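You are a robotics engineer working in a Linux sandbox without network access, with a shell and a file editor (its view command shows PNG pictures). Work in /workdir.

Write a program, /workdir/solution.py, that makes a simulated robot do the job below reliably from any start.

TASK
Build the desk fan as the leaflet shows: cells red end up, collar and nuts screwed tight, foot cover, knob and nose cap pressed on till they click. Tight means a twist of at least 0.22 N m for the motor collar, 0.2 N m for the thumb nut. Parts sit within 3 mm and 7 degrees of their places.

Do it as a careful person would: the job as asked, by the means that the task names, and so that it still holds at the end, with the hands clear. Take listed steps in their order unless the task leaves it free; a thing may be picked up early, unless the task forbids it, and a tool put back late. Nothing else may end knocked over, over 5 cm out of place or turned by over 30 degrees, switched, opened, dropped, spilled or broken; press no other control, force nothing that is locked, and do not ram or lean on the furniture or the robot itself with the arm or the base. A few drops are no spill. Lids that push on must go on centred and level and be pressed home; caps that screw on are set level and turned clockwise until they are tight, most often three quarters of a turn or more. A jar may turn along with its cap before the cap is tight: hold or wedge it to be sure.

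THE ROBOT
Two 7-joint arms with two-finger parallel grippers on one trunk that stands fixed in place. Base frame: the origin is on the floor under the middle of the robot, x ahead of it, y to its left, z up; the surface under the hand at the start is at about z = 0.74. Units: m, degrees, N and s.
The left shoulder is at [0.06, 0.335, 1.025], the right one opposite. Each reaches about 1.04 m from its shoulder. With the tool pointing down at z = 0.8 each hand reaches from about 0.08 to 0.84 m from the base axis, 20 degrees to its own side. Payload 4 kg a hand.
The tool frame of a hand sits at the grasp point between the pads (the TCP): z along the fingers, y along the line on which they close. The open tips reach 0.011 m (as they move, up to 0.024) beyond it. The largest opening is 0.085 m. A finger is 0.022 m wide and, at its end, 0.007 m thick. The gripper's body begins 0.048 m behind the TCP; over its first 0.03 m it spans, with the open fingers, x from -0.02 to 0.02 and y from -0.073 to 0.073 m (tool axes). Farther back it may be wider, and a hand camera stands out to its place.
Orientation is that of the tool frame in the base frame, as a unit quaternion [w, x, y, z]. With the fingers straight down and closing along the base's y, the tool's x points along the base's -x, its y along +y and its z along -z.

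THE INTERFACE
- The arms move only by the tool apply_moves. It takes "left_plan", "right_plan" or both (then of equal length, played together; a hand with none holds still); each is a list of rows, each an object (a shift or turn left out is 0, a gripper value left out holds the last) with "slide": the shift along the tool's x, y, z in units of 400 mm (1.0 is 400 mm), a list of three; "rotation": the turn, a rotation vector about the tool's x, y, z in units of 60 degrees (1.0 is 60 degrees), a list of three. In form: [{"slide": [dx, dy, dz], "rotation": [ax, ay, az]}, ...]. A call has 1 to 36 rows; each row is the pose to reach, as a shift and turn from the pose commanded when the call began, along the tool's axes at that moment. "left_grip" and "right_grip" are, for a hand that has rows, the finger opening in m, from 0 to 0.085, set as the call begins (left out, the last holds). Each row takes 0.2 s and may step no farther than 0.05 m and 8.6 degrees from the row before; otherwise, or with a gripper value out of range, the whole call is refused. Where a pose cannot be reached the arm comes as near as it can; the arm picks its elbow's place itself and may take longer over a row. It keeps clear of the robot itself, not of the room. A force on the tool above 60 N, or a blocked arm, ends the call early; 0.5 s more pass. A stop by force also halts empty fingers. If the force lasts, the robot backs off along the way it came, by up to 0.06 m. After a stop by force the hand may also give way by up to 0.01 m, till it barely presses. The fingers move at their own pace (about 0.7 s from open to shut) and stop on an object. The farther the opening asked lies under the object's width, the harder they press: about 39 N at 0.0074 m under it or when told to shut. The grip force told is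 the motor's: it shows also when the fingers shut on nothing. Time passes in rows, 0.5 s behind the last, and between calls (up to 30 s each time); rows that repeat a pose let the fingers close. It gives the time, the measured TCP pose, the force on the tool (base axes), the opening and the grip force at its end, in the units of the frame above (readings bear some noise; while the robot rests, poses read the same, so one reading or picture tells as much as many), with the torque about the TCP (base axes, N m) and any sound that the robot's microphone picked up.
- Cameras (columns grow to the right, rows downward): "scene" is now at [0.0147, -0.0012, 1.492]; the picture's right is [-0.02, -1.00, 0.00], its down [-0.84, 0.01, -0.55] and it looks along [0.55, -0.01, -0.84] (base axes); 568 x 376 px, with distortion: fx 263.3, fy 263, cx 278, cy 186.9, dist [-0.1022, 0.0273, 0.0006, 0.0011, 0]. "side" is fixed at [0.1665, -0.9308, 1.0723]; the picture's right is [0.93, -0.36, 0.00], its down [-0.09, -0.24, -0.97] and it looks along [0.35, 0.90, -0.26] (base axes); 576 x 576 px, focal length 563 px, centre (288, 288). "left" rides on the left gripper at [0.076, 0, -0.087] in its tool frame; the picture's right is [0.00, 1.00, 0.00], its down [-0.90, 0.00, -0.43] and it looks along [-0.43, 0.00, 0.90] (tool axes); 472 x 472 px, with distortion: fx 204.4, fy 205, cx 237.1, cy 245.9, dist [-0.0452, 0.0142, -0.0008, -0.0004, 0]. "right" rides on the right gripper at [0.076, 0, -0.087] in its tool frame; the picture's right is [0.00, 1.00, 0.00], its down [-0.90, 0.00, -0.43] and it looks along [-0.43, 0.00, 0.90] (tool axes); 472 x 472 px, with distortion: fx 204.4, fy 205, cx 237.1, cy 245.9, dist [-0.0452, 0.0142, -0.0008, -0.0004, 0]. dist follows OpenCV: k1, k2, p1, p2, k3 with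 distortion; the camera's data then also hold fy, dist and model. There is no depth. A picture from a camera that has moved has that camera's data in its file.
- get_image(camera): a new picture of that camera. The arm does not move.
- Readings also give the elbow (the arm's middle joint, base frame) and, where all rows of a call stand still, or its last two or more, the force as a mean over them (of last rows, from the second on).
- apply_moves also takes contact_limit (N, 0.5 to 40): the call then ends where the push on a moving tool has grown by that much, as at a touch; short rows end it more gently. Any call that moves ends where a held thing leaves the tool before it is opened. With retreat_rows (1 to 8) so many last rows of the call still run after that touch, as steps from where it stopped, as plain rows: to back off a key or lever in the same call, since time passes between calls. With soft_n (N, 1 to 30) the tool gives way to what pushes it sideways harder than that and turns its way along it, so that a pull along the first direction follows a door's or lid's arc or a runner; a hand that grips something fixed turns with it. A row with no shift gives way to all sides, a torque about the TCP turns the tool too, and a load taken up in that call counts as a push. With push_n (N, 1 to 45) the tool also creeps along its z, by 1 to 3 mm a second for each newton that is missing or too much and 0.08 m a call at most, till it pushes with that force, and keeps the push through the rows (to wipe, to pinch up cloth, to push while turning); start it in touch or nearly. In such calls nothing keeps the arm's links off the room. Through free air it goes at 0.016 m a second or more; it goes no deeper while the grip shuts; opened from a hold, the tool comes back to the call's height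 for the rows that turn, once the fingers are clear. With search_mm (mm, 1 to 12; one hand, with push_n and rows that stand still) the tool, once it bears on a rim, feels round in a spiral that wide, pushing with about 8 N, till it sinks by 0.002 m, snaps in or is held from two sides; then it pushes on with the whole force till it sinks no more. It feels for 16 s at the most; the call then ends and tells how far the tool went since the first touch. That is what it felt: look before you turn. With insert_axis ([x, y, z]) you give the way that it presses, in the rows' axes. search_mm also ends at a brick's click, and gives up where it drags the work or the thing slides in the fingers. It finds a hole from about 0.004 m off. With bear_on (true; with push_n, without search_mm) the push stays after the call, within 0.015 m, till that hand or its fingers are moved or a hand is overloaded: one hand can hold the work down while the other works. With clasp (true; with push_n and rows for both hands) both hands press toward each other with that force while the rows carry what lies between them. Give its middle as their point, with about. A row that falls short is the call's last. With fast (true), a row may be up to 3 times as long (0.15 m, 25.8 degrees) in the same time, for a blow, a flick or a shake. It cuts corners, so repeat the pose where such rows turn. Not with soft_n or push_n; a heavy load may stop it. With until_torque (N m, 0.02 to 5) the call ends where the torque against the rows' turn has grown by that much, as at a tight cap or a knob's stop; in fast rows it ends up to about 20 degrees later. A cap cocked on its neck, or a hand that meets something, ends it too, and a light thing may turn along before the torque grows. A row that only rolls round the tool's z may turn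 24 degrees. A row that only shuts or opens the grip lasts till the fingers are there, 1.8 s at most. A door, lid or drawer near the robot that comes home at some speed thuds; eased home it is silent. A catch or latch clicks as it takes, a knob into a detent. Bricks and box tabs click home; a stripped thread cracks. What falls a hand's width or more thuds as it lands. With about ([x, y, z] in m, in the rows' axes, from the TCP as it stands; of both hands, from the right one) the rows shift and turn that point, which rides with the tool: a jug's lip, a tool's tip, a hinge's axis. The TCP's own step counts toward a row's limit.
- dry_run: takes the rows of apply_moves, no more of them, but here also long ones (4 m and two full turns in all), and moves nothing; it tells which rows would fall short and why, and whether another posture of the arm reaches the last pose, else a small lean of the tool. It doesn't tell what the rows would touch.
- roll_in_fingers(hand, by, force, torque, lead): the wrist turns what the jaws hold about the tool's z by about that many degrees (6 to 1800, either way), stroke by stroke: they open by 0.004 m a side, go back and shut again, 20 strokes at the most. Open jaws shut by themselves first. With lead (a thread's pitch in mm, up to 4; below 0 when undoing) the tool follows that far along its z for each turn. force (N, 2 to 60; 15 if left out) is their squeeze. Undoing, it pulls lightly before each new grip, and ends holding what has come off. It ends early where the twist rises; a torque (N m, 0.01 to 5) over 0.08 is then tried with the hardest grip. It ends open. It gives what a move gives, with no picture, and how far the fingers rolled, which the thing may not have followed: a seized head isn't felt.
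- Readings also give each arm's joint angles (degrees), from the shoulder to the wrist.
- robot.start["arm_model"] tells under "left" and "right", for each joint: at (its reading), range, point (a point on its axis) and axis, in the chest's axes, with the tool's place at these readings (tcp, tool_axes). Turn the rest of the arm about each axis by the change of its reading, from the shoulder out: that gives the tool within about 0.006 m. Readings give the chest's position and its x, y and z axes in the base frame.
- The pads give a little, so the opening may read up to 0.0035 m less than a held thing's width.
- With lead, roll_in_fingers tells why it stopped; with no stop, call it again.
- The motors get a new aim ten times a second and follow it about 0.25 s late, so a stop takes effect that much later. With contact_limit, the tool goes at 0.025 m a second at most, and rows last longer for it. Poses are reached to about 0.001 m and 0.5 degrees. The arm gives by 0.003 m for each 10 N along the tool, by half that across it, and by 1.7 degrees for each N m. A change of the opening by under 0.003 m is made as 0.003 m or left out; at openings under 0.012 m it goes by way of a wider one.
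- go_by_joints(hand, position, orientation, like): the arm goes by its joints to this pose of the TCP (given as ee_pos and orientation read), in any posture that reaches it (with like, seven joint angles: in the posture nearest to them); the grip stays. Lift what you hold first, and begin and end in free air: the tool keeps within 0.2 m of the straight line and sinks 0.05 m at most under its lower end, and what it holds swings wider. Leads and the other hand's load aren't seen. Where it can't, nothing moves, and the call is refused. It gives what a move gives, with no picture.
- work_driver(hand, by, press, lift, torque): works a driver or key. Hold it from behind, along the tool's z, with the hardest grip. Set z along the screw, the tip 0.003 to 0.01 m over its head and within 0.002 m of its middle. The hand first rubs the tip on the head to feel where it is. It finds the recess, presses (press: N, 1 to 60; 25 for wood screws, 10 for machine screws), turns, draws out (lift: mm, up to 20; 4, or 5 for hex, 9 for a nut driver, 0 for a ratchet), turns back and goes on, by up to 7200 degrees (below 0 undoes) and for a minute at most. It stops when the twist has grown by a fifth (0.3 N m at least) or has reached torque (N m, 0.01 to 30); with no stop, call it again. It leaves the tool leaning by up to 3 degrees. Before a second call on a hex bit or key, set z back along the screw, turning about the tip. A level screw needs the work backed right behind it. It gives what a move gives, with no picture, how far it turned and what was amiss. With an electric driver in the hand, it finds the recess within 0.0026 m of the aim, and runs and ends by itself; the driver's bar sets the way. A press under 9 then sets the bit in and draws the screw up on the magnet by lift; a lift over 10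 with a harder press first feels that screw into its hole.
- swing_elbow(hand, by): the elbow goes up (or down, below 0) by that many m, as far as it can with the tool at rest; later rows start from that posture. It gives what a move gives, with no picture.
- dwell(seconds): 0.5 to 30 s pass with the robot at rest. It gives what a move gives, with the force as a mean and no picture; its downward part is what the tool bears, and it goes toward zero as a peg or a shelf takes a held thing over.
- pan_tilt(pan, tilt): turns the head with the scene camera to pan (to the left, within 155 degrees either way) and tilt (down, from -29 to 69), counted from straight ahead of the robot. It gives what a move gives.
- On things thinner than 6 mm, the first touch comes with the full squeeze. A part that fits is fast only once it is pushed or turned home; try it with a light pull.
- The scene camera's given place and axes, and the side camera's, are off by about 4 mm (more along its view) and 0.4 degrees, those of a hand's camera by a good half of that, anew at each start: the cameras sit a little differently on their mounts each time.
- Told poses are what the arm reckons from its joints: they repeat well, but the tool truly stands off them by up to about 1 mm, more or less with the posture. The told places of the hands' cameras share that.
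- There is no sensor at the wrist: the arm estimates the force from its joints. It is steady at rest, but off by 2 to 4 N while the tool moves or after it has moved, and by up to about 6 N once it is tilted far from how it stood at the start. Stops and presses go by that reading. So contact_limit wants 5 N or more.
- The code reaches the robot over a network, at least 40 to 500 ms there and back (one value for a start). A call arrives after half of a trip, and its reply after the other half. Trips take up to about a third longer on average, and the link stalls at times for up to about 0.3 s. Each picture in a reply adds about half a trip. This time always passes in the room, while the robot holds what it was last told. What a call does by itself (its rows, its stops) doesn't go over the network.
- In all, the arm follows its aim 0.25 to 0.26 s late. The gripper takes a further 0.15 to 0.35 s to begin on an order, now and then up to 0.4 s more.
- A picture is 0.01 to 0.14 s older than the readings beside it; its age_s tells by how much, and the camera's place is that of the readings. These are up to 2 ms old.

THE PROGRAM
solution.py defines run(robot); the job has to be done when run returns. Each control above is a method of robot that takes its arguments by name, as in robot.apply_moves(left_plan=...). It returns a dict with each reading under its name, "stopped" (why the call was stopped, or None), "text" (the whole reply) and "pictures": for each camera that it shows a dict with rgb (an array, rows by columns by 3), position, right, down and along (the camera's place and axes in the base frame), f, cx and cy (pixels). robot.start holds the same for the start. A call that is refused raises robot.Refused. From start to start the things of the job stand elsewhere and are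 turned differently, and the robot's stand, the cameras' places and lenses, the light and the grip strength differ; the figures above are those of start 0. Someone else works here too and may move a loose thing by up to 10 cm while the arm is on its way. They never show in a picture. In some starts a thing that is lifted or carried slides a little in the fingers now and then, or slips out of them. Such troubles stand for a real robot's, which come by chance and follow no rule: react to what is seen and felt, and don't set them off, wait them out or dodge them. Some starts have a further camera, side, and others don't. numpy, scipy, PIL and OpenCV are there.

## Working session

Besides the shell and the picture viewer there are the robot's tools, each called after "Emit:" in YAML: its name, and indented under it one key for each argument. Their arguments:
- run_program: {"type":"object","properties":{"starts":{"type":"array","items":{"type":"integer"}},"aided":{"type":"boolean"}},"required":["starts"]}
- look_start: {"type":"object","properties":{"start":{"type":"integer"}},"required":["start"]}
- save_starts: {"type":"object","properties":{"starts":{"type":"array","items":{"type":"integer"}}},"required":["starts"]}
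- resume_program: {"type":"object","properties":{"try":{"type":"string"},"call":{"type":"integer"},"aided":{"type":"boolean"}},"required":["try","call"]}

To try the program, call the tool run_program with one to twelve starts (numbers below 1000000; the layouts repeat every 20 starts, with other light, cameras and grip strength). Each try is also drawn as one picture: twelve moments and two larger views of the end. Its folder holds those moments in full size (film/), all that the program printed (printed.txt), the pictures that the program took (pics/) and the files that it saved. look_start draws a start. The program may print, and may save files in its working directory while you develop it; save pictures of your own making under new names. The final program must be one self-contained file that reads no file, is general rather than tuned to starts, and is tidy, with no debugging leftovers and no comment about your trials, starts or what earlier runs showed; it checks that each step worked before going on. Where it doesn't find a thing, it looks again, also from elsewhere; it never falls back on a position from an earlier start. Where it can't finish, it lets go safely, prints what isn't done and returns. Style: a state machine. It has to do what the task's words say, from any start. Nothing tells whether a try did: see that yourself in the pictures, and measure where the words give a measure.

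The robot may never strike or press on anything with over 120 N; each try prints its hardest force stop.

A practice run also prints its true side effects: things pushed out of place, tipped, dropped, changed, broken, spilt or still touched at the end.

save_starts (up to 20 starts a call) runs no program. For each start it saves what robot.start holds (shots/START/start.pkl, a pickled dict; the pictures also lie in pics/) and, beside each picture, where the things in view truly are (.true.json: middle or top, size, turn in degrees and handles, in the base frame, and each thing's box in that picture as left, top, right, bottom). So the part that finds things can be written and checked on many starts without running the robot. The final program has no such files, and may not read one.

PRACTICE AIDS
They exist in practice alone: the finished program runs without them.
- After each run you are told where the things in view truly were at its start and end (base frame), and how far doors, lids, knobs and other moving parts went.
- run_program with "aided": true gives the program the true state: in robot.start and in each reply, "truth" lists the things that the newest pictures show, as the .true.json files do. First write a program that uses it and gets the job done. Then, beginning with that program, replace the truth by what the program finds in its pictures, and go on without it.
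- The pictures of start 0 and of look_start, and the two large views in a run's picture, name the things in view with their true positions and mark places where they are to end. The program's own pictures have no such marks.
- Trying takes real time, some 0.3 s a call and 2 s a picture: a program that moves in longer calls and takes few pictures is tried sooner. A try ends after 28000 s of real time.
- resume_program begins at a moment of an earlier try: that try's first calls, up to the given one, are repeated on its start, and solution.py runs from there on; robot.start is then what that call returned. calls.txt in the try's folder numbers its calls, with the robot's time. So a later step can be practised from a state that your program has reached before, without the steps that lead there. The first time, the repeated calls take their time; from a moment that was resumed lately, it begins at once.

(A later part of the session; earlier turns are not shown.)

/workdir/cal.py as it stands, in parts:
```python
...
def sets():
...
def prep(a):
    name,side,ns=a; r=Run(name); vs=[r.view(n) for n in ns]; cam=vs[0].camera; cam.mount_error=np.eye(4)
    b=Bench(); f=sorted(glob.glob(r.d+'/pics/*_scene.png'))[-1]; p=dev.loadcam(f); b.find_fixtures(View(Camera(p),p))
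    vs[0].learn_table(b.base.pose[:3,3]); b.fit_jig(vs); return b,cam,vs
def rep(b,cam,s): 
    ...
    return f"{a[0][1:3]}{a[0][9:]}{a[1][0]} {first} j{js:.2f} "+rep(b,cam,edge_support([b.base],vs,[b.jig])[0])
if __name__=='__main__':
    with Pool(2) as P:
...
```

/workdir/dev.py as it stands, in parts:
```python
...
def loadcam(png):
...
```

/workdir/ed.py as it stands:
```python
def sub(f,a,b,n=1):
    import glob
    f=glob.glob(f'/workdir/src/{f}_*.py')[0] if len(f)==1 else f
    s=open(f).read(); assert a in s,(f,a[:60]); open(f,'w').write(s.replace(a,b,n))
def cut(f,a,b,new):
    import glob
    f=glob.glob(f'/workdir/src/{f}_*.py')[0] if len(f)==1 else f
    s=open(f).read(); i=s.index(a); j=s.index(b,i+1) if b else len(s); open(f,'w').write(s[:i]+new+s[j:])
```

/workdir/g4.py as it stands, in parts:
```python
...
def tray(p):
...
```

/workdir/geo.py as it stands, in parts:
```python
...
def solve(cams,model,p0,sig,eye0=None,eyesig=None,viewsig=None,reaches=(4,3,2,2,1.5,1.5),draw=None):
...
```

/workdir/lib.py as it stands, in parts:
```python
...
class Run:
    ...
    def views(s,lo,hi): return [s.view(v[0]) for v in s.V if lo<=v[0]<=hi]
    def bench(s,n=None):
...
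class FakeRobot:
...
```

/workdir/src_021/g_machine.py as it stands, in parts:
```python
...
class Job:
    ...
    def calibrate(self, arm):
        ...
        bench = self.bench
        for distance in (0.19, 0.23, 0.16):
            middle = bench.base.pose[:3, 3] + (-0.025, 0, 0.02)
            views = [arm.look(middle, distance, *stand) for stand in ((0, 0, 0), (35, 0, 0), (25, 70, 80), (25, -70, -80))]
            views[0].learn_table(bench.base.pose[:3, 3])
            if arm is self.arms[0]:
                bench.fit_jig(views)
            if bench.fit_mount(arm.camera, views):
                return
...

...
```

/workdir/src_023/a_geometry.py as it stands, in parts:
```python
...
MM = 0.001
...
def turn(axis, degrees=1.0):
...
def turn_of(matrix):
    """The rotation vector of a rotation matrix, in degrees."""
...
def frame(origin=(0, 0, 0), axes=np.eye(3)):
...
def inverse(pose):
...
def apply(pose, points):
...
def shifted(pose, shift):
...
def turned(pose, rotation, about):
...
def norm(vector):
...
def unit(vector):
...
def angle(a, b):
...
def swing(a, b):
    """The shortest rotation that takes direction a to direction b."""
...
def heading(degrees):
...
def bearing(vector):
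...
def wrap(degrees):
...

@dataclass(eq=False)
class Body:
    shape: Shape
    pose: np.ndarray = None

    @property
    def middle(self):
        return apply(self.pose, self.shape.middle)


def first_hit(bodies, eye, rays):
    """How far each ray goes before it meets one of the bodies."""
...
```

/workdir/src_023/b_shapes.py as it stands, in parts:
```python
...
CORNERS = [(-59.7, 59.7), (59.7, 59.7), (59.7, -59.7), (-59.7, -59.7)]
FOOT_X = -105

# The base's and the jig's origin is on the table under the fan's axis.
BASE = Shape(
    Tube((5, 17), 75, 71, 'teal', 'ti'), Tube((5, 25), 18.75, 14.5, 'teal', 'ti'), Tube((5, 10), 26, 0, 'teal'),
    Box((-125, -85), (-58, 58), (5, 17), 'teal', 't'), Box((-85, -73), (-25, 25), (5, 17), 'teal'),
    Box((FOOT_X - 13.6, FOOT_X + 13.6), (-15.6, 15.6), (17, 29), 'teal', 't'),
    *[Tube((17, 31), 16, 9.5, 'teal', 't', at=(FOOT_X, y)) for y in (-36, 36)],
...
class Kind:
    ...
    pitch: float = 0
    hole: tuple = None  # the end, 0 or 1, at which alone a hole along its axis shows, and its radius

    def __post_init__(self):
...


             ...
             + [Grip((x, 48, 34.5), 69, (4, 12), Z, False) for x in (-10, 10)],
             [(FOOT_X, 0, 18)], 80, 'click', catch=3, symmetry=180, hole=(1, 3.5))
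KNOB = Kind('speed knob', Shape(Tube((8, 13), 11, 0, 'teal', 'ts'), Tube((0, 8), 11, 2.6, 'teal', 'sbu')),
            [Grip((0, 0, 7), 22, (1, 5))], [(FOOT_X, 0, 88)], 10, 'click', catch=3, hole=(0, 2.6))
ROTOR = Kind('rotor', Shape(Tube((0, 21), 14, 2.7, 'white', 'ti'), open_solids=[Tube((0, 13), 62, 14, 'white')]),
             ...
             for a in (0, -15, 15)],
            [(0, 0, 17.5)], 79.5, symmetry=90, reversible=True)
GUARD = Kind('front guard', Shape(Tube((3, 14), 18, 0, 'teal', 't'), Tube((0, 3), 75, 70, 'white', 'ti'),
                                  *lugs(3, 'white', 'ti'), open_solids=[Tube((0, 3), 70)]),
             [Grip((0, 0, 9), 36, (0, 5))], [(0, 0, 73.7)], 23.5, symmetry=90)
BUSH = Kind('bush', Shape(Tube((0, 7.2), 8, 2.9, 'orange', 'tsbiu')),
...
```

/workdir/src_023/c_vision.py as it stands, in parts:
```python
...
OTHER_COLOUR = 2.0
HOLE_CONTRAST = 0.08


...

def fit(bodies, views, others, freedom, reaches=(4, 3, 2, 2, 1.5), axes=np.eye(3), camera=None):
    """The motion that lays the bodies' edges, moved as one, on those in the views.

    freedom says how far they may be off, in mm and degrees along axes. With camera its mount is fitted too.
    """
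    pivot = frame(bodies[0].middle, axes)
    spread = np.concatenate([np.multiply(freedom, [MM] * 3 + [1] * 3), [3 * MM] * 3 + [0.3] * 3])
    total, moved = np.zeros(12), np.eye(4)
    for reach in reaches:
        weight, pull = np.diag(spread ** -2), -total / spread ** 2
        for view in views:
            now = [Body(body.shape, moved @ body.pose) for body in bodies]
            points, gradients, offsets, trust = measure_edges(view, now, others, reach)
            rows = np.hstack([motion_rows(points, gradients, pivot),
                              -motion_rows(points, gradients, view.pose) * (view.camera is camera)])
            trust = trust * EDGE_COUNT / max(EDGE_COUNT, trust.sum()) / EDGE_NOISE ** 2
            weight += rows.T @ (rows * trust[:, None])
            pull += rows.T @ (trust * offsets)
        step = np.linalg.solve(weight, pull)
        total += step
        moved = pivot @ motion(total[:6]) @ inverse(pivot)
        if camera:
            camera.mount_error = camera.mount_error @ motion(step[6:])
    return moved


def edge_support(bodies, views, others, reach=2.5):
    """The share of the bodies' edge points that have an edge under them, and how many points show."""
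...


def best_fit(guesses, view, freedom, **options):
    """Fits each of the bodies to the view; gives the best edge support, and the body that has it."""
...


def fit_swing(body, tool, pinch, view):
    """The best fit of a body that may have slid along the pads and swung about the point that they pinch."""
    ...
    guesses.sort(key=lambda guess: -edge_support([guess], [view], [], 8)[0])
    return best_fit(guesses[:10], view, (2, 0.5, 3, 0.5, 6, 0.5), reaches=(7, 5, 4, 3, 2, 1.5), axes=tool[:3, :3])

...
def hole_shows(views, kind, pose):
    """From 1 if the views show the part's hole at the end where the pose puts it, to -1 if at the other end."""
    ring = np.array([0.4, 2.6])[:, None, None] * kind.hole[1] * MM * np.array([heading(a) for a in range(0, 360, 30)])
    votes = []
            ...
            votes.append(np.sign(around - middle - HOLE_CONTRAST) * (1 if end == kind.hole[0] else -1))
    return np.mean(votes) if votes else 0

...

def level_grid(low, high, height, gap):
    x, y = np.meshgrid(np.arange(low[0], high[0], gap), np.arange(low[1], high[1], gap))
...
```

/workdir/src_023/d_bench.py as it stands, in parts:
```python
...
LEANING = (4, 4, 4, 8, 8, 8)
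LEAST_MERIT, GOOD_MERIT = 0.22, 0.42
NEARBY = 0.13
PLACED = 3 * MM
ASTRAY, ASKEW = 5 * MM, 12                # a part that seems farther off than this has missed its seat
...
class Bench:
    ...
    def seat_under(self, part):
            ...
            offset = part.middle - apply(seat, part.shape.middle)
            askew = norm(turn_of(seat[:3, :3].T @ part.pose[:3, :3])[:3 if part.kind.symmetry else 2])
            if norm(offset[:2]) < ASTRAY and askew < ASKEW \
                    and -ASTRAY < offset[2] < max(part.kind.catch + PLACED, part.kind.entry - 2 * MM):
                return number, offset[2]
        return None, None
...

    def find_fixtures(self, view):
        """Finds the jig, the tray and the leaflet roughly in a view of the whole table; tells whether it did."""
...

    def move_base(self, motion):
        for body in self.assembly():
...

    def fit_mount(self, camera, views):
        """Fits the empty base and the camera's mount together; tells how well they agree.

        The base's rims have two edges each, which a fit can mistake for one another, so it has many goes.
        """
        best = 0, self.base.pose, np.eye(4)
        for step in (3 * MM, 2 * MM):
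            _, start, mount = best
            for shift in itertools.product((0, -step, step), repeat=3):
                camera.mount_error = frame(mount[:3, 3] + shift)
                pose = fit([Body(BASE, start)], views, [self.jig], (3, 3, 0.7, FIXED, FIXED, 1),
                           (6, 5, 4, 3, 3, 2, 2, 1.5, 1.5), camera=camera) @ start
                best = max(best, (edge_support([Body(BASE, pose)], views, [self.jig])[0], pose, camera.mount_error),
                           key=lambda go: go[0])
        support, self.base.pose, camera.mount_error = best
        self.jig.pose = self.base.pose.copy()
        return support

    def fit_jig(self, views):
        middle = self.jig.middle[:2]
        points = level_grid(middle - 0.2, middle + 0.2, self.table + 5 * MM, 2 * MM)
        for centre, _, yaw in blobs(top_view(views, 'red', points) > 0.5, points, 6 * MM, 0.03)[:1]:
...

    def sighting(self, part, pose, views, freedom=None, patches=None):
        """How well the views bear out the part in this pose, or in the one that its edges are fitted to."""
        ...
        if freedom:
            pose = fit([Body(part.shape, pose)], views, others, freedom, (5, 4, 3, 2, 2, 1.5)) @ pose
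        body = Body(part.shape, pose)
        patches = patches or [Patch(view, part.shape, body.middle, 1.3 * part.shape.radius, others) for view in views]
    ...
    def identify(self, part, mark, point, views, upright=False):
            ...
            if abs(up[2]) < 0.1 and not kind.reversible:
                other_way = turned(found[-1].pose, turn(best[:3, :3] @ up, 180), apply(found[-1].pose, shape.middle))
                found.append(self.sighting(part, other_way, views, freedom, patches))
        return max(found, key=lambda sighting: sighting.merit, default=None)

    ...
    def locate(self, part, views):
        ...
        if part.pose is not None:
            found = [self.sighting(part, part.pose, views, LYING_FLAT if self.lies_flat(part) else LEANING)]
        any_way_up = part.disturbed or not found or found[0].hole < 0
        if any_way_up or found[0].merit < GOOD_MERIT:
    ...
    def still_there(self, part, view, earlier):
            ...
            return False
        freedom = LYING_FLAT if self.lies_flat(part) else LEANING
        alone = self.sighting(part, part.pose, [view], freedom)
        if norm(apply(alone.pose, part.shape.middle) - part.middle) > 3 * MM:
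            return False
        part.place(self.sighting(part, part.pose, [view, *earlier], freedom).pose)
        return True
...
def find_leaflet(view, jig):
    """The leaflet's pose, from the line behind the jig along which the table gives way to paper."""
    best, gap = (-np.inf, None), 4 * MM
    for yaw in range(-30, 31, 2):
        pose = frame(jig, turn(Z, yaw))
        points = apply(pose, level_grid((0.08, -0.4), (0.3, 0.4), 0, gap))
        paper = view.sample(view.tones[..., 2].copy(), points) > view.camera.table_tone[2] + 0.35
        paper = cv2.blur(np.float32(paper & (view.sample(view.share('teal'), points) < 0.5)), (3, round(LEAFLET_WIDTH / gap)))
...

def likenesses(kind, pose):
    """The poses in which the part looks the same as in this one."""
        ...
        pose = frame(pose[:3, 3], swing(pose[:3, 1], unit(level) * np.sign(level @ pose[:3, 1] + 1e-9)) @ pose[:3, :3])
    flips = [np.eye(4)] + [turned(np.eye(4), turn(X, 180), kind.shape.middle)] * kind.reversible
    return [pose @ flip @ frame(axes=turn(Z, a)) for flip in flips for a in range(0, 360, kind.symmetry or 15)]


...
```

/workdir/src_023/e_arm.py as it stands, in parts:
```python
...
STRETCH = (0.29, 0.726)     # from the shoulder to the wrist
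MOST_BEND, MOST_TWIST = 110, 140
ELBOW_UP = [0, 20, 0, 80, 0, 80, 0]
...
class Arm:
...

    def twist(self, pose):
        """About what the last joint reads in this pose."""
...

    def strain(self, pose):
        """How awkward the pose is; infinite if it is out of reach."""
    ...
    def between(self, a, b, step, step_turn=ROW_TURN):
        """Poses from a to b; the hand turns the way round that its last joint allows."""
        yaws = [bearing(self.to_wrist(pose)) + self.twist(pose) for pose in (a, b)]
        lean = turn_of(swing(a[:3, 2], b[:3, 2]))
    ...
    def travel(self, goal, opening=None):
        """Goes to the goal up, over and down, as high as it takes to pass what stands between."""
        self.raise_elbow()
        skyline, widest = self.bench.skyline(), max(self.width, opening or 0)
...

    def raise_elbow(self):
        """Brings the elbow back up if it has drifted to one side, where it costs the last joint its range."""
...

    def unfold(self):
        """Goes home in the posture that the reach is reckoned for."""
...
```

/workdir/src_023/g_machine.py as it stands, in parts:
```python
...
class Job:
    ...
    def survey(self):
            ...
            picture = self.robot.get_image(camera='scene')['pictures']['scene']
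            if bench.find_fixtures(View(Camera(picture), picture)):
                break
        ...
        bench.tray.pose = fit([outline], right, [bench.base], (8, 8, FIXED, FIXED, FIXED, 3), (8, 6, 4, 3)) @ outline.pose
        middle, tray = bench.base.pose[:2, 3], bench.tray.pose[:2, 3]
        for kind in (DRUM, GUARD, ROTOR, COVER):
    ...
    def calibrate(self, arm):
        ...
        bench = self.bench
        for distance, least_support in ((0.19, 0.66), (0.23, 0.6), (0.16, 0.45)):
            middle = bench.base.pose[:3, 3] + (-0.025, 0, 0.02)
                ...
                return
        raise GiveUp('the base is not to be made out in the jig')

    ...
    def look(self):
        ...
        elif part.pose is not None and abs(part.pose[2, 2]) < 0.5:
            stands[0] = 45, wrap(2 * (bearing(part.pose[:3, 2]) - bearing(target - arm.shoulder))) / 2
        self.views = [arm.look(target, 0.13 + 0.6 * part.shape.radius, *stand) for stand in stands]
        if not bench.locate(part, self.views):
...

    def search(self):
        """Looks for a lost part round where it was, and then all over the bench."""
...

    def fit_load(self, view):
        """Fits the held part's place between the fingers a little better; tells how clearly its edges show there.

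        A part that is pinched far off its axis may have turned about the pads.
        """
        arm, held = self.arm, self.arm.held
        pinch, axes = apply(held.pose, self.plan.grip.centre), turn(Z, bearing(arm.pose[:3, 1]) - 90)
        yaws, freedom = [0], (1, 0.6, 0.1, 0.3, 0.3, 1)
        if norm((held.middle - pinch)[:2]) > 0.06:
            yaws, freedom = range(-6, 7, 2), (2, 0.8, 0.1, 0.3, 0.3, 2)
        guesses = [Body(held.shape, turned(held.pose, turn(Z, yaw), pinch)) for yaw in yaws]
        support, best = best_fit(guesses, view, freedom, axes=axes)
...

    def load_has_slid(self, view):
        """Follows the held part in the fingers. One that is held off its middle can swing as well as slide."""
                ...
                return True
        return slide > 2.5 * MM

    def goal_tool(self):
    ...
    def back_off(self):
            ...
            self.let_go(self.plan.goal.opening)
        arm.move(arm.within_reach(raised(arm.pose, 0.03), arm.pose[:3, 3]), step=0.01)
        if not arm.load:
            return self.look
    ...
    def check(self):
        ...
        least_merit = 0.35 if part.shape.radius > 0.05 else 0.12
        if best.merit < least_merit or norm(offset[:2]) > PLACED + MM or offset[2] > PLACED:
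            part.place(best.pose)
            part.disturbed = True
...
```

```bash
cd /workdir; cp -r src src_024pre; cat > /tmp/e.py <<'E'
exec(open('ed.py').read())
cut('c','def fit(bodies','def edge_support','''def fit(bodies, views, others, freedom, reaches=(4, 3, 2, 2, 1.5), axes=np.eye(3), camera=None):
    """The motion that lays the bodies' edges, moved as one, on those in the views.

    freedom says how far they may be off, in mm and degrees along axes. With camera its mount is fitted too.
    """
    pivot = frame(bodies[0].middle, axes)
    spread = np.concatenate([np.multiply(freedom, [MM] * 3 + [1] * 3), [3 * MM] * 3])
    total, moved = np.zeros(9), np.eye(4)
    for reach in reaches:
        weight, pull = np.diag(spread ** -2), -total / spread ** 2
        for view in views:
            now = [Body(body.shape, moved @ body.pose) for body in bodies]
            points, gradients, offsets, trust = measure_edges(view, now, others, reach)
            rows = np.hstack([motion_rows(points, gradients, pivot), -gradients @ view.told[:3, :3] * (view.camera is camera)])
            trust = trust * EDGE_COUNT / max(EDGE_COUNT, trust.sum()) / EDGE_NOISE ** 2
            weight += rows.T @ (rows * trust[:, None])
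            pull += rows.T @ (trust * offsets)
        step = np.linalg.solve(weight, pull)
        total += step
        moved = pivot @ motion(total[:6]) @ inverse(pivot)
        if camera:
            camera.mount_error = camera.mount_error @ frame(step[6:])
    return moved


''')
E
python /tmp/e.py; cat > /tmp/b.py <<'E'
exec(open('cal.py').read().split("if __name__")[0])
def one(a):
    b,cam,vs=prep(a); start=b.jig.pose; best=(0,)
    for sh in itertools.product((0,-.005,.005),repeat=2):
        cam.mount_error=np.eye(4); pose=shifted(start,(*sh,0))
        pose=fit([Body(JIG,pose)],vs,[Body(BASE,pose)],(8,8,0.1,FIXED,FIXED,3),(12,10,8,6,5,4,3,2,2),camera=cam)@pose
        best=max(best,(edge_support([Body(JIG,pose)],vs,[Body(BASE,pose)])[0],pose,cam.mount_error),key=lambda x:x[0])
    js,b.jig.pose,cam.mount_error=best; b.base.pose=b.jig.pose.copy()
    b.base.pose=fit([b.base],vs,[b.jig],(1.5,1.5,0.1,FIXED,FIXED,0.5),(4,3,3,2,2,1.5,1.5),camera=cam)@b.base.pose
    return f"{a[0][1:3]}{a[0][9:]}{a[1][0]} j{js:.2f} "+rep(b,cam,edge_support([b.base],vs,[b.jig])[0]).rsplit('[',1)[0]
with Pool(2) as P:
    R=[' '.join(r.split()) for r in P.imap(one,sets())]
for i in range(0,len(R),2): print(' | '.join(R[i:i+2]))
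E
time python /tmp/b.py
```

```text
211l j0.84 0.78 [-0.4 -0.9 -0.1] y-0.2 m[ 1.4 0.1 -2.5] | 211r j0.85 0.78 [ 0.8 0.9 -0. ] y0.1 m[0.1 2.3 2.5]
2111l j0.25 0.20 [ 1.1 -0.6 -0. ] y-0.4 m[-1.5 0.9 0.3] | 2111r j0.80 0.80 [-0.5 0.5 0.1] y-0.1 m[-0.8 1.2 -2.2]
2112l j0.82 0.78 [ 0.7 1.4 -0. ] y0.0 m[ 1.8 1.3 -0.2] | 2112r j0.81 0.78 [-0.3 0.6 0.1] y0.1 m[ 1. 1.4 -3.1]
2113l j0.76 0.75 [ 0.3 1.1 -0. ] y0.3 m[ 4.5 -0.9 1.3] | 2113r j0.70 0.77 [-0.2 0. 0.1] y0.1 m[-0.6 0.4 4. ]
2114l j0.83 0.79 [ 0.1 -0.2 0. ] y-0.0 m[-1.7 -1.6 2.6] | 2114r j0.79 0.77 [-0.8 0.1 0.1] y0.0 m[-0. 0.2 -5.5]
2115l j0.74 0.79 [-0.2 -0.2 0. ] y0.0 m[-0.6 0.9 -1.1] | 2115r j0.82 0.79 [-0.3 0.7 0. ] y0.1 m[ 1.2 2.6 -3.2]
2116l j0.82 0.81 [-1.1 -0.4 -0. ] y0.0 m[-0.2 0.8 -1.7] | 2116r j0.75 0.76 [0.4 0.3 0.1] y0.0 m[0.4 0.2 5.2]
214l j0.78 0.75 [-0.3 0.2 0. ] y-0.2 m[-1.8 1.2 -0.4] | 214r j0.49 0.35 [ 9.9 9.7 -0. ] y0.9 m[-3.3 -6.6 -8.7]
215l j0.84 0.79 [1.2 0.8 0. ] y0.1 m[ 1.9 -0.6 -0.8] | 215r j0.71 0.73 [-0.1 -0.3 0. ] y0.1 m[-0.4 2.3 4.2]
216l j0.80 0.78 [-0.6 0.1 0. ] y0.4 m[ 2.6 3.4 -4.8] | 216r j0.79 0.79 [ 0.6 -0.2 0.1] y-0.1 m[2. 1.1 0.6]
218l j0.88 0.80 [-0.5 -0.7 -0. ] y-0.1 m[1.5 2.1 1.3] | 218r j0.76 0.75 [1. 0.3 0. ] y-0.1 m[-0.5 0.3 2.3]
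219l j0.78 0.77 [-0.5 0.6 0. ] y0.0 m[ 1.9 1.6 -2.9] | 219r j0.69 0.71 [0.4 0.2 0. ] y0.1 m[-2.3 0.4 5.7]
2320l j0.80 0.81 [ 1.5 -0.9 0.1] y0.0 m[1.1 0.8 3.2] | 2320r j0.81 0.80 [-0.3 -0.2 0. ] y-0.3 m[0.5 0.5 0.7]
2321l j0.77 0.77 [-0.2 0.8 -0. ] y0.3 m[-1.2 0.2 -0.6] | 2321r j0.75 0.73 [-0.8 0.6 0.1] y0.2 m[ 0.2 0.1 -0.7]
2322l j0.73 0.76 [ 1.5 -1. 0.1] y0.0 m[ 0.4 -0.3 0.2] | 2322r j0.79 0.78 [0.4 0.3 0. ] y0.1 m[-0.4 0.7 1. ]
2323l j0.81 0.77 [-0.4 -0.7 -0.1] y-0.1 m[-0.4 0.9 0.2] | 2323r j0.78 0.75 [-0.3 1. 0. ] y0.2 m[-1.6 -1.7 2.3]
2325l j0.77 0.72 [-0.7 0.7 -0. ] y-0.2 m[-0.1 1.7 -3.5] | 2325r j0.65 0.73 [-0.9 -0.4 0.1] y0.0 m[ 1.9 -0.6 -9. ]
2327l j0.82 0.74 [-0.1 0.5 -0. ] y-0.2 m[ 1.9 0.8 -0.8] | 2327r j0.70 0.76 [-0.9 -1.1 0. ] y-0.4 m[-1. 0. -0.1]
2330l j0.80 0.77 [0.5 1.6 0. ] y0.2 m[-2.1 1.2 -1. ] | 2330r j0.72 0.74 [-0.2 -0.2 0. ] y0.0 m[ 1.4 -0.3 1.3]
2331l j0.83 0.79 [-0.2 1.9 0. ] y0.2 m[ 2.9 2.1 -4.6] | 2331r j0.72 0.69 [1.4 0. 0.1] y0.2 m[ 2.1 0.3 -3.2]
2334l j0.74 0.76 [-0. 1.7 -0.1] y0.2 m[ 0.9 2.4 -1.2] | 2334r j0.18 0.17 [5.4 0.6 0. ] y-4.1 m[ 0.1 -0.7 0. ]
2337l j0.53 0.55 [ 1.2 -1.2 0. ] y-0.0 m[-3.2 -1.6 -4.3] | 2337r j0.71 0.74 [0.7 1. 0. ] y0.1 m[ 0.1 -0.7 1.9]
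2338l j0.21 0.19 [ 0.3 1. -0. ] y-0.2 m[-3.7 -0. 1.7] | 2338r j0.66 0.67 [-1.8 -0.1 0.1] y-0.1 m[-2.7 0.7 4.3]
2339l j0.78 0.82 [ 0.5 -0.1 0. ] y-0.0 m[-0.5 -0.3 -5.2] | 2339r j0.73 0.74 [-1.1 1.4 0. ] y0.2 m[-2.7 0.4 -6.8]
2337l j0.59 0.55 [ 1.3 -1.9 -0. ] y-0.2 m[-3.5 -1.6 -4.5]
real	1m27.765s
user	2m48.773s
sys	0m1.421s
```

```bash
cd /workdir; cat > /tmp/b.py <<'E'
exec(open('cal.py').read().split("if __name__")[0])
def one(a):
    name,side,ns=a; r=Run(name); vs=[r.view(n) for n in ns]; cam=vs[0].camera; cam.mount_error=np.eye(4)
    b=Bench(); f=sorted(glob.glob(r.d+'/pics/*_scene.png'))[-1]; p=dev.loadcam(f); b.find_fixtures(View(Camera(p),p))
    start=b.jig.pose; goes=[]
    for sh in itertools.product((0,-.008,.008),repeat=2):
        cam.mount_error=np.eye(4); pose=shifted(start,(*sh,0))
        pose=fit([Body(JIG,pose)],vs,[Body(BASE,pose)],(8,8,0.1,FIXED,FIXED,3),(12,10,8,6,5,4,3,2,2),camera=cam)@pose
        goes.append((edge_support([Body(JIG,pose)],vs,[Body(BASE,pose)])[0],pose,cam.mount_error))
    js,b.jig.pose,cam.mount_error=max(goes,key=lambda x:x[0]); b.base.pose=b.jig.pose.copy()
    b.base.pose=fit([b.base],vs,[b.jig],(1.5,1.5,0.1,FIXED,FIXED,0.5),(4,3,3,2,2,1.5,1.5),camera=cam)@b.base.pose
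    return f"{a[0][1:3]}{a[0][9:]}{a[1][0]} {((start-b.jig.pose)[:2,3]*1e3).round()} {bearing(start[:3,0]):.0f} n{sum(g[0]>js-.04 for g in goes)} j{js:.2f} {edge_support([b.base],vs,[b.jig])[0]:.2f}"
with Pool(2) as P:
    R=[' '.join(r.split()) for r in P.imap(one,sets())]
for i in range(0,len(R),4): print(' | '.join(R[i:i+4]))
E
time python /tmp/b.py
```

```text
211l [1. 2.] 0 n6 j0.84 0.78 | 211r [0. 1.] 0 n4 j0.85 0.78 | 2111l [12. 0.] 0 n2 j0.74 0.75 | 2111r [13. -0.] 0 n3 j0.80 0.80
2112l [ 4. -1.] 0 n6 j0.82 0.78 | 2112r [ 5. -0.] 0 n6 j0.81 0.78 | 2113l [1. 1.] 0 n3 j0.76 0.75 | 2113r [1. 2.] 0 n3 j0.70 0.77
2114l [ 9. -2.] 0 n2 j0.83 0.79 | 2114r [10. -3.] 0 n3 j0.79 0.77 | 2115l [ 8. -6.] 0 n2 j0.74 0.79 | 2115r [ 8. -7.] 0 n3 j0.82 0.79
2116l [5. 3.] 0 n4 j0.82 0.81 | 2116r [3. 2.] 0 n3 j0.75 0.76 | 214l [ 3. -8.] 0 n4 j0.78 0.75 | 214r [ -1. -10.] 0 n4 j0.66 0.70
215l [7. 0.] 0 n5 j0.84 0.79 | 215r [9. 1.] 0 n4 j0.72 0.73 | 216l [10. 4.] 0 n2 j0.80 0.78 | 216r [9. 5.] 0 n2 j0.79 0.79
218l [10. 1.] -1 n4 j0.88 0.80 | 218r [8. 0.] -1 n3 j0.76 0.75 | 219l [6. 5.] 0 n4 j0.78 0.77 | 219r [6. 5.] 0 n3 j0.69 0.71
2320l [ 6. -2.] 0 n4 j0.80 0.81 | 2320r [ 8. -3.] 0 n4 j0.81 0.80 | 2321l [7. 5.] 0 n4 j0.77 0.77 | 2321r [8. 5.] 0 n4 j0.75 0.73
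2322l [-1. 3.] 0 n3 j0.73 0.76 | 2322r [0. 1.] 0 n5 j0.79 0.78 | 2323l [ 5. 13.] 1 n2 j0.56 0.20 | 2323r [ 4. 11.] 1 n2 j0.58 0.21
2325l [ 6. -1.] 0 n6 j0.77 0.72 | 2325r [ 7. -0.] 0 n3 j0.65 0.73 | 2327l [ 2. -7.] 0 n4 j0.82 0.74 | 2327r [ 3. -5.] 0 n4 j0.70 0.76
2330l [11. 2.] 0 n2 j0.79 0.77 | 2330r [11. 4.] 0 n2 j0.72 0.74 | 2331l [ 7. -1.] 0 n4 j0.83 0.79 | 2331r [5. 0.] 0 n6 j0.72 0.69
2334l [7. 6.] 0 n4 j0.74 0.76 | 2334r [6. 9.] 0 n4 j0.78 0.74 | 2337l [10. -1.] 0 n4 j0.52 0.55 | 2337r [10. -3.] 0 n2 j0.71 0.74
2338l [-3. 7.] 0 n3 j0.81 0.76 | 2338r [-1. 6.] 0 n3 j0.66 0.67 | 2339l [11. -6.] 0 n2 j0.78 0.82 | 2339r [13. -7.] 0 n2 j0.73 0.74
2337l [9. 0.] 0 n2 j0.59 0.55
real	1m10.985s
user	2m13.910s
sys	0m0.720s
```

```bash
cd /workdir; cat > /tmp/e.py <<'E'
exec(open('ed.py').read())
# ---- fixtures and calibration
cut('d','    def find_fixtures','    def move_base','''    def plates(self, body, colour, views, bridged):
        """The poses, about square with the robot, of the plates on the table that have the body's colour and size."""
        points = level_grid((0.2, -0.9), (1.1, 0.6), self.table + 5 * MM, 3 * MM)
        size = np.sort(np.ptp(body.shape.corners, axis=0)[:2])
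        return [frame([*middle, self.table], turn(Z, wrap(4 * yaw) / 4)) @ frame(-body.shape.middle * (1 - Z))
                for middle, sides, yaw in blobs(top_view(views, colour, points) > 0.4, points, 6 * MM, bridged)
                if norm(np.sort(sides) - size) < 0.08]

    def find_jig(self, view):
        """Finds the jig with the base in it, and the leaflet, roughly in a view of the whole table; tells whether it did."""
        view.learn_table(np.array([0.58, -0.05, self.table]))
        for pose in self.plates(self.jig, 'red', [view], 0.03):
            under_fan = level_grid(pose[:2, 3] - 0.05, pose[:2, 3] + 0.05, self.table + 0.01, 3 * MM)
            if np.mean(top_view([view], 'teal', under_fan) > 0.5) > 0.15:
                self.jig.pose, self.base.pose = pose, pose.copy()
                self.fixtures = [Body(LEAFLET, find_leaflet(view, pose[:3, 3]))]
                return True
        return False

    def find_tray(self, views):
        for pose in self.plates(self.tray, 'tray', views, 0.01)[:1]:
            freedom = 8, 8, FIXED, FIXED, FIXED, 3
            self.tray.pose = fit([Body(TRAY_OUTLINE, pose)], views, [self.base], freedom, (8, 6, 4, 3)) @ pose
        return self.tray.pose is not None

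''')
cut('d','    def fit_mount','    def sighting','''    def fit_mount(self, camera, views):
        """Fits the jig, the empty base and the camera's mount together; tells whether they agree.

        Their edges come in pairs, which a fit can mistake for one another, so it may take many goes.
        """
        best = 0,
        for shift in sorted(itertools.product(range(-21, 22, 7), range(-21, 22, 7), [0]), key=norm):
            camera.mount_error, jig = np.eye(4), shifted(self.jig.pose, np.multiply(shift, MM))
            jig = fit([Body(JIG, jig)], views, [Body(BASE, jig)], (8, 8, 0.1, FIXED, FIXED, 3),
                      (12, 10, 8, 6, 5, 4, 3, 2, 2), camera=camera) @ jig
            base = fit([Body(BASE, jig)], views, [Body(JIG, jig)], (1.5, 1.5, 0.1, FIXED, FIXED, 0.5),
                       (4, 3, 3, 2, 2, 1.5, 1.5), camera=camera) @ jig
            support = edge_support([Body(BASE, base)], views, [Body(JIG, jig)])[0]
            best = max(best, (support, jig, base, camera.mount_error), key=lambda go: go[0])
            if support > GOOD_SUPPORT:
                break
        if best[0] > LEAST_SUPPORT:
            _, self.jig.pose, self.base.pose, camera.mount_error = best
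        return best[0] > LEAST_SUPPORT

''')
sub('d','LEAST_MERIT, GOOD_MERIT = 0.22, 0.42\n','LEAST_MERIT, GOOD_MERIT = 0.22, 0.42\nLEAST_SUPPORT, GOOD_SUPPORT = 0.45, 0.66\n')
sub('d',"""    best, gap = (-np.inf, None), 4 * MM
""","""    best, gap, table = (0.25, None), 4 * MM, view.camera.table_tone[2]
    least_tone = min(table + 0.35, (table + view.tones[..., 2].max()) / 2)
""")
sub('d',"> view.camera.table_tone[2] + 0.35","> least_tone")
sub('d','''"""The leaflet's pose, from the line behind the jig along which the table gives way to paper."""''','''"""The leaflet's pose, from the line behind the jig along which the table gives way to paper; None if there is none."""''')
cut('g','            if bench.find_fixtures','        middle, tray = bench.base','''            if bench.find_jig(View(Camera(picture), picture)):
                break
        else:
            raise GiveUp('the jig is not to be seen')
        views = []
        for arm, side in zip(self.arms, (1, -1)):
            self.calibrate(self.use(arm))
            views.append([arm.look(bench.base.pose[:3, 3] + (x, side * y, 0), 0.25) for x in (0.07, -0.13) for y in (0.22, 0.38)])
        left, right = views
        if not (bench.find_tray(right) or bench.find_tray([self.arm.look(bench.base.pose[:3, 3] - 0.28 * Y, 0.36)])):
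            raise GiveUp('the tray is not to be seen')
''')
cut('g','        for distance, least_support in',"        raise GiveUp('the base is not",'''        for distance in (0.19, 0.23, 0.16):
            middle = bench.base.pose[:3, 3] + (-0.025, 0, 0.02)
            views = [arm.look(middle, distance, *stand) for stand in ((0, 0, 0), (35, 0, 0), (25, 70, 80), (25, -70, -80))]
            views[0].learn_table(bench.base.pose[:3, 3])
            if bench.fit_mount(arm.camera, views):
                return
''')
E
python /tmp/e.py; cat > /tmp/b.py <<'E'
exec(open('cal.py').read().split("if __name__")[0])
def one(name):
    r=Run(name); b=Bench(); f=sorted(glob.glob(r.d+'/pics/*_scene.png'))[-1]; p=dev.loadcam(f); out=[name[1:3]+name[9:],b.find_jig(View(Camera(p),p))]
    old=r.bench(0); lf=b.fixtures[0].pose; out.append(None if lf is None else ((lf-old.fixtures[0].pose)[:2,3]*1e3).round())
    n0=r.S[0][1]
    for side in ('left','right'):
        ns=[v[0] for v in r.V if v[1]==side and v[0]<=n0]; vs=[r.view(n) for n in ns[:4]]; cam=vs[0].camera; t=time.time()
        ok=b.fit_mount(cam,vs); out+=[ok,f'{edge_support([b.base],vs,[b.jig])[0]:.2f} {time.time()-t:.0f}s']
    out.append(b.find_tray([r.view(n) for n in ns[-4:]]) and ((b.tray.pose-old.tray.pose)[:2,3]*1e3).round(1))
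    return ' '.join(' '.join(map(str,out)).split()).replace('True','+')
with Pool(2) as P:
    R=list(P.imap(one,sorted({a[0] for a in sets()})))
for i in range(0,len(R),2): print(' | '.join(R[i:i+2]))
E
time python /tmp/b.py
```

```text
211 + [0. 0.] + 0.78 0s + 0.78 0s [-0.1 -1.5] | 2111 + [0. 0.] + 0.75 1s + 0.80 1s [-0.2 -0.1]
2112 + [0. 0.] + 0.78 1s + 0.78 0s [0.2 1. ] | 2113 + [0. 0.] + 0.75 0s + 0.77 0s [-0.2 0.9]
2114 + [0. 0.] + 0.79 1s + 0.77 1s [0. 0.8] | 2115 + [0. 0.] + 0.79 0s + 0.79 0s [-1.6 7.6]
2116 + [0. 0.] + 0.81 0s + 0.76 0s [-0.2 0.1] | 214 + [0. 0.] + 0.75 0s + 0.70 0s [-1.6 5.3]
215 + [0. 0.] + 0.79 0s + 0.73 0s [-0.1 1.3] | 216 + [0. 0.] + 0.78 1s + 0.79 1s [-0.3 -0. ]
218 + [0. 0.] + 0.80 1s + 0.75 0s [-0.1 -0.4] | 219 + [0. 0.] + 0.77 0s + 0.71 0s [-0.2 0.2]
2320 + [0. 0.] + 0.81 1s + 0.80 0s [0.2 0.7] | 2321 + [0. 0.] + 0.77 0s + 0.73 0s [-0. -0.7]
2322 + [0. 0.] + 0.76 0s + 0.78 0s [-0.2 0.1] | 2323 + [0. 0.] + 0.77 6s + 0.75 0s [-6.9 -0.6]
2325 + [0. 0.] + 0.72 0s + 0.73 0s [-0.4 1.4] | 2327 + [0. 0.] + 0.74 1s + 0.76 0s [-0.4 4.3]
2330 + [0. 0.] + 0.77 1s + 0.74 0s [-3.4 0.6] | 2331 + [314. 307.] + 0.79 0s + 0.69 0s [-0.2 1.1]
2334 + [0. 0.] + 0.76 0s + 0.74 0s [-0.1 -0.3] | 2337 + [0. 0.] + 0.55 20s + 0.74 0s [-2.6 1. ]
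2338 + [0. 0.] + 0.76 0s + 0.68 0s [ 2.5 -0.1] | 2339 + [0. 0.] + 0.82 1s + 0.74 0s [-3.7 1.5]
real	1m6.015s
user	1m53.633s
sys	0m2.441s
```

```bash
cd /workdir; cat > /tmp/e.py <<'E'
exec(open('ed.py').read())
# ---- many guesses
cut('c','def best_fit','def fit_swing','''def best_fit(guesses, views, others, freedom, **options):
    """Fits each of the bodies to the views; gives the best edge support, and the body that has it."""
    fitted = [Body(guess.shape, fit([guess], views, others, freedom, **options) @ guess.pose) for guess in guesses]
    return max(((edge_support([body], views, others)[0], body) for body in fitted), key=lambda pair: pair[0])


''')
sub('c','best_fit(guesses[:10], view, (2,','best_fit(guesses[:10], [view], [], (2,')
cut('d',"            freedom = 8, 8, FIXED","        return self.tray.pose is not","""            guesses = [Body(TRAY_OUTLINE, shifted(pose, shift)) for shift in level_shifts(5 * MM, 1)]
            self.tray.pose = best_fit(guesses, views, [self.base], (8, 8, FIXED, FIXED, FIXED, 3), reaches=(8, 6, 4, 3))[1].pose
""")
sub('d',"""        for shift in sorted(itertools.product(range(-21, 22, 7), range(-21, 22, 7), [0]), key=norm):
            camera.mount_error, jig = np.eye(4), shifted(self.jig.pose, np.multiply(shift, MM))
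""","""        for shift in level_shifts(7 * MM, 3):
            camera.mount_error, jig = np.eye(4), shifted(self.jig.pose, shift)
""")
sub('c',"def level_grid(",'''def level_shifts(step, count):
    """Shifts by up to count steps along x and y, the least first."""
    steps = step * np.arange(-count, count + 1)
    return sorted(np.array(list(itertools.product(steps, steps, [0]))), key=norm)


def level_grid(''')
sub('d',"""            pose = fit([Body(part.shape, pose)], views, others, freedom, (5, 4, 3, 2, 2, 1.5)) @ pose
""","""            guesses = [Body(part.shape, pose @ frame(axes=turn(Z, yaw))) for yaw in part.kind.yaws[::2]]
            pose = best_fit(guesses, views, others, freedom, reaches=(5, 4, 3, 2, 2, 1.5))[1].pose
""")
cut('g','    def fit_load','    def load_has_slid','''    def fit_load(self, view):
        """Fits the held part's place between the fingers a little better; tells how clearly its edges show there."""
        arm, held = self.arm, self.arm.held
        pinch, axes = apply(held.pose, self.plan.grip.centre), turn(Z, bearing(arm.pose[:3, 1]) - 90)
        freedom = (2, 0.8, 0.1, 0.3, 0.3, 2) if norm((held.middle - pinch)[:2]) > 0.06 else (1, 0.6, 0.1, 0.3, 0.3, 1)
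        guesses = [Body(held.shape, turned(held.pose, turn(Z, yaw), pinch)) for yaw in self.part.kind.yaws]
        support, best = best_fit(guesses, [view], [], freedom, axes=axes)
        arm.load.pose = inverse(arm.pose) @ best.pose
        return support

''')
sub('g',"        return slide > 2.5 * MM\n","        return norm(apply(arm.held.pose, self.plan.grip.centre) - pinch) > PLACED\n")
sub('b',"""    hole: tuple = None  # the end, 0 or 1, at which alone a hole along its axis shows, and its radius
""","""    hole: Hole = None
    yaws: tuple = (0,)  # a ring's edges fit after any turn, so these turns are tried to find its lugs
""")
sub('b',"""@dataclass(eq=False)
class Kind:""",'''@dataclass
class Hole:
    """A hole along a part's axis that shows at one end alone, and so tells its ends apart."""
    end: int                # 0 for the underside, 1 for the top
    radius: float
    contrast: float = 0.08  # by which it is darker than the face round it, at least
    least_slope: float = 0  # seen straighter than this, it shows through the open end as well


@dataclass(eq=False)
class Kind:''')
sub('b',"hole=(1, 3.5)","hole=Hole(1, 3.5, 0.2, 15)")
sub('b',"hole=(0, 2.6)","hole=Hole(0, 2.6)",2)
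sub('b',"79.5, symmetry=90, reversible=True)","79.5, symmetry=90, reversible=True, yaws=LUG_YAWS)")
sub('b',"23.5, symmetry=90)","23.5, symmetry=90, yaws=LUG_YAWS)")
sub('b',"FOOT_X = -105\n","FOOT_X = -105\nLUG_YAWS = tuple(range(-12, 13, 2))\n")
sub('c',"HOLE_CONTRAST = 0.08\n","")
cut('c',"    ring = np.array([0.4, 2.6])","    return np.mean(votes)","""    hole, votes = kind.hole, []
    rings = np.array([0.4, 2.6])[:, None, None] * hole.radius * MM * np.array([heading(a) for a in range(0, 360, 30)])
    for view, end in itertools.product(views, (0, 1)):
        points = apply(pose, rings + 2 * end * kind.shape.middle)
        if hole.least_slope <= angle(pose[:3, 2] * (2 * end - 1), view.eye - points[0, 0]) < 62 and view.shows(points).all():
            middle, around = np.median(view.sample(view.tones[..., 2].copy(), points), axis=1)
            votes.append(np.sign(around - middle - hole.contrast) * (1 if end == hole.end else -1))
""")
sub('d',"""            found = [self.sighting(part, part.pose, views, LYING_FLAT if self.lies_flat(part) else LEANING)]
""","""            freedom = LYING_FLAT if self.lies_flat(part) else LEANING
            found = [self.sighting(part, part.pose, views, freedom)]
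            if found[0].hole < 0:
                found.append(self.sighting(part, end_for_end(part.kind, found[0].pose), views, freedom))
""")
sub('d',"""                other_way = turned(found[-1].pose, turn(best[:3, :3] @ up, 180), apply(found[-1].pose, shape.middle))
                found.append(self.sighting(part, other_way, views, freedom, patches))
""","""                found.append(self.sighting(part, end_for_end(kind, found[-1].pose), views, freedom, patches))
""")
sub('d',"""    flips = [np.eye(4)] + [turned(np.eye(4), turn(X, 180), kind.shape.middle)] * kind.reversible
    return [pose @ flip @ frame(axes=turn(Z, a)) for flip in flips for a in range(0, 360, kind.symmetry or 15)]
""","""    ways = [pose, end_for_end(kind, pose)][:1 + kind.reversible]
    return [way @ frame(axes=turn(Z, a)) for way in ways for a in range(0, 360, kind.symmetry or 15)]
""")
sub('d',"def likenesses(",'''def end_for_end(kind, pose):
    return pose @ turned(np.eye(4), turn(X, 180), kind.shape.middle)


def twisted(kind, pose, seat):
    """Whether the part is turned so far about its axis that it must have missed its pocket or its studs."""
    yaw = turn_of(seat[:3, :3].T @ pose[:3, :3])[2]
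    return kind.symmetry > 0 and abs(np.radians(yaw)) * norm(kind.shape.corners[:, :2]).max() > ASTRAY


def likenesses(''')
sub('d',"""            askew = norm(turn_of(seat[:3, :3].T @ part.pose[:3, :3])[:3 if part.kind.symmetry else 2])
            if norm(offset[:2]) < ASTRAY and askew < ASKEW \\
                    and -ASTRAY < offset[2] < max(part.kind.catch + PLACED, part.kind.entry - 2 * MM):
""","""            if norm(offset[:2]) < ASTRAY and -ASTRAY < offset[2] < max(part.kind.catch + PLACED, part.kind.entry - 2 * MM) \\
                    and angle(seat[:3, 2], part.pose[:3, 2]) < ASKEW and not twisted(part.kind, part.pose, seat):
""")
sub('g',"""        if best.merit < least_merit or norm(offset[:2]) > PLACED + MM or offset[2] > PLACED:
""","""        if best.merit < least_merit or norm(offset[:2]) > PLACED + MM or offset[2] > PLACED \\
                or twisted(part.kind, best.pose, part.pose):
""")
cut('g',"        self.views = [arm.look(target, 0.13","    def search(self)",'''        distance = 0.13 + 0.6 * part.shape.radius
        self.views = [arm.look(target, distance, *stand) for stand in stands]
        if not bench.locate(part, self.views):
            return self.search
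        if norm(part.middle - target) > 0.03:
            return self.look
        for side in (180, 0):
            if part.kind.hole and not hole_shows(self.views, part.kind, part.pose):
                self.views.append(arm.look(target, distance, 50, self.end_side() + side))
                if not bench.locate(part, self.views):
                    return self.search
        part.disturbed = False
        bench.check_neighbours(part, self.views)
        return self.make_plan

    def end_side(self):
        """On which side of the part that end lies which is nearer to the arm."""
        return wrap(2 * (bearing(self.part.pose[:3, 2]) - bearing(self.part.middle - self.arm.shoulder))) / 2

''')
sub('g',"stands[0] = 45, wrap(2 * (bearing(part.pose[:3, 2]) - bearing(target - arm.shoulder))) / 2","stands[0] = 45, self.end_side()")
E
python /tmp/e.py; sed -n '/def look(self):/,/def search/p' src/g_machine.py
```

```text
    def look(self):
        """Looks at the part from close by."""
        bench, part = self.bench, self.part
        self.count_try()
        if part.last_seen is None:
            return self.search
        target = part.last_seen
        arm = self.use(self.arms_for(target)[0])
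        stands = [(35, 0), (0, 0)]
        if part.disturbed:
            stands = [(35, 110), (35, -110)] + stands
        elif part.pose is not None and abs(part.pose[2, 2]) < 0.5:
            stands[0] = 45, self.end_side()
        distance = 0.13 + 0.6 * part.shape.radius
        self.views = [arm.look(target, distance, *stand) for stand in stands]
        if not bench.locate(part, self.views):
            return self.search
        if norm(part.middle - target) > 0.03:
            return self.look
        for side in (180, 0):
            if part.kind.hole and not hole_shows(self.views, part.kind, part.pose):
                self.views.append(arm.look(target, distance, 50, self.end_side() + side))
                if not bench.locate(part, self.views):
                    return self.search
        part.disturbed = False
        bench.check_neighbours(part, self.views)
        return self.make_plan

    def end_side(self):
        """On which side of the part that end lies which is nearer to the arm."""
        return wrap(2 * (bearing(self.part.pose[:3, 2]) - bearing(self.part.middle - self.arm.shoulder))) / 2

    def search(self):
```

```bash
cd /workdir; cat > /tmp/e.py <<'E'
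exec(open('ed.py').read())
sub('g',"for side in (180, 0):","for side in (0, 180):")
cut('e',"    def twist(self, pose):","    def strain(self",'''    def forearm(self, pose):
        """The forearm's direction with the elbow up."""
        offset = self.to_wrist(pose)
        length = min(max(norm(offset), STRETCH[0]), STRETCH[1])
        dip = np.degrees(np.arccos((FOREARM ** 2 + length ** 2 - UPPER_ARM ** 2) / (2 * FOREARM * length)))
        return turn(heading(bearing(offset) + 90), dip) @ unit(offset)

    def twist(self, pose):
        """About what the last joint reads in this pose."""
        return bearing(-self.forearm(pose) @ pose[:3, :3] * (-1, 1, 1))

    def yaw(self, pose):
        """The hand's yaw, counted the way round that its last joint allows."""
        about = bearing(self.to_wrist(pose)) + self.twist(pose)
        return about + wrap(bearing(swing(pose[:3, 2], -Z) @ pose[:3, 0]) - about)

    def overreach(self, pose):
        """1 if the wrist would be too far out or bent too far, -1 if too near or so straight that it might flip, else 0."""
        offset, forearm = self.to_wrist(pose), self.forearm(pose)
        if norm(offset) < STRETCH[0] or offset[0] < 0.1:
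            return -1
        if norm(offset) > STRETCH[1] or angle(forearm, pose[:3, 2]) > MOST_BEND:
            return 1
        return -int(angle(turn(heading(bearing(offset) + 90), 90) @ forearm, pose[:3, 2]) > 90 - LEAST_BEND)

''')
sub('e',"MOST_BEND, MOST_TWIST = 110, 140","LEAST_BEND, MOST_BEND, MOST_TWIST = 10, 110, 140")
sub('e',"yaws = [bearing(self.to_wrist(pose)) + self.twist(pose) for pose in (a, b)]","yaws = self.yaw(a), self.yaw(b)")
cut('e',"    def raise_elbow","    def unfold",'''    def mend_posture(self):
        """Undoes a flipped wrist, and an elbow that has drifted to one side: both cost the last joint its range."""
        swivel, bend, roll = self.reading[self.side + '_joint angles'][4:]
        if bend < 0 or abs(swivel) > 120 or abs(roll) > 172:
            with contextlib.suppress(Blocked):
                self.move(self.within_reach(raised(self.aim, 0.12), self.aim[:3, 3]))
            return self.unfold()
        axis, elbow = unit(self.to_wrist(self.pose)), self.reading[self.side + '_elbow'] - self.shoulder
        spoke = elbow - (elbow @ axis) * axis
        droop = norm(spoke) * norm(axis[:2]) - spoke[2]
        if droop > 0.07 * norm(spoke):
            self.reading = self.robot.swing_elbow(hand=self.side, by=float(droop))
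            self.aim = self.pose

''')
sub('e',"self.raise_elbow()","self.mend_posture()")
sub('g',"""        arm.move(arm.within_reach(raised(arm.pose, 0.03), arm.pose[:3, 3]), step=0.01)
""","""        with contextlib.suppress(Blocked):
            arm.move(arm.within_reach(raised(arm.pose, 0.03), arm.pose[:3, 3]), step=0.01)
""")
E
python /tmp/e.py; cat > /tmp/a.py <<'E'
exec(open('lib.py').read())
r=Run('023_start20'); a=Arm(FakeRobot(r),'left',Bench())
m=pickle.load(open('shots/0/start.pkl','rb'))['arm_model']['left']
def fk(q):
    T=np.eye(4)
    for p,ax,at,x in zip(m['point'],m['axis'],m['at'],q): T=T@turned(np.eye(4),turn(ax,x-at),np.array(p))
    return frame((0,0,1.0248))@T@frame(m['tcp'],np.array(m['tool_axes']).T)
import re
Q=[eval(l[l.rindex('['):]) for f in glob.glob('runs/023_*/log.txt') for l in open(f) if "swing {'hand': 'left'" in l]
for q in Q[::3]:
    T=fk(q); old=wrap(bearing(swing(T[:3,2],-Z)@T[:3,0])-bearing(a.to_wrist(T)))
    print(np.round(q[4:]),'twist %.0f old %.0f lean %.0f over %d'%(a.twist(T),old,angle(T[:3,2],-Z),a.overreach(T)))
E
python /tmp/a.py
```

```text
[   7.   63. -101.] twist -109 old 100 lean 19 over 0
[ 16.  55. -32.] twist -40 old 24 lean 24 over 0
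[29. 83. 64.] twist 59 old -69 lean 45 over 0
[ 55.  14. -78.] twist -94 old 26 lean 27 over -1
[-24. -46. -12.] twist -178 old 31 lean 53 over -1
[-167.  -65.  152.] twist -20 old 20 lean 0 over 0
[-168.  -72.  134.] twist -40 old 40 lean 0 over 0
[-15.  57.  10.] twist 0 old 0 lean 7 over 0
[-66.  34. -54.] twist -50 old 112 lean 45 over -1
[-19.  66.  11.] twist 0 old -0 lean 7 over 0
[  81.   24. -127.] twist -129 old 51 lean 45 over -1
[-18.  78.  14.] twist 7 old -7 lean 0 over 0
[  6.  72. -99.] twist -106 old 101 lean 19 over 0
[  54.   43. -124.] twist -130 old 82 lean 45 over 0
[  11.   59. -104.] twist -112 old 101 lean 19 over 0
[ -9.  63. 106.] twist 113 old -103 lean 19 over 0
[-14.  52.  15.] twist 4 old -4 lean 1 over 0
[ -8.  59. 105.] twist 114 old -103 lean 19 over 0
[-170.   17.   81.] twist 176 old 70 lean 60 over -1
[ -0.  74. -15.] twist -20 old 17 lean 23 over 0
[ 9. 79. 96.] twist 101 old -99 lean 22 over 0
[  6.  50. -18.] twist -30 old 16 lean 17 over 0
[  4.  71. -98.] twist -105 old 99 lean 19 over 0
[-1. 81. 97.] twist 101 old -98 lean 20 over 0
[-58.  56. -86.] twist -95 old 120 lean 36 over 0
```

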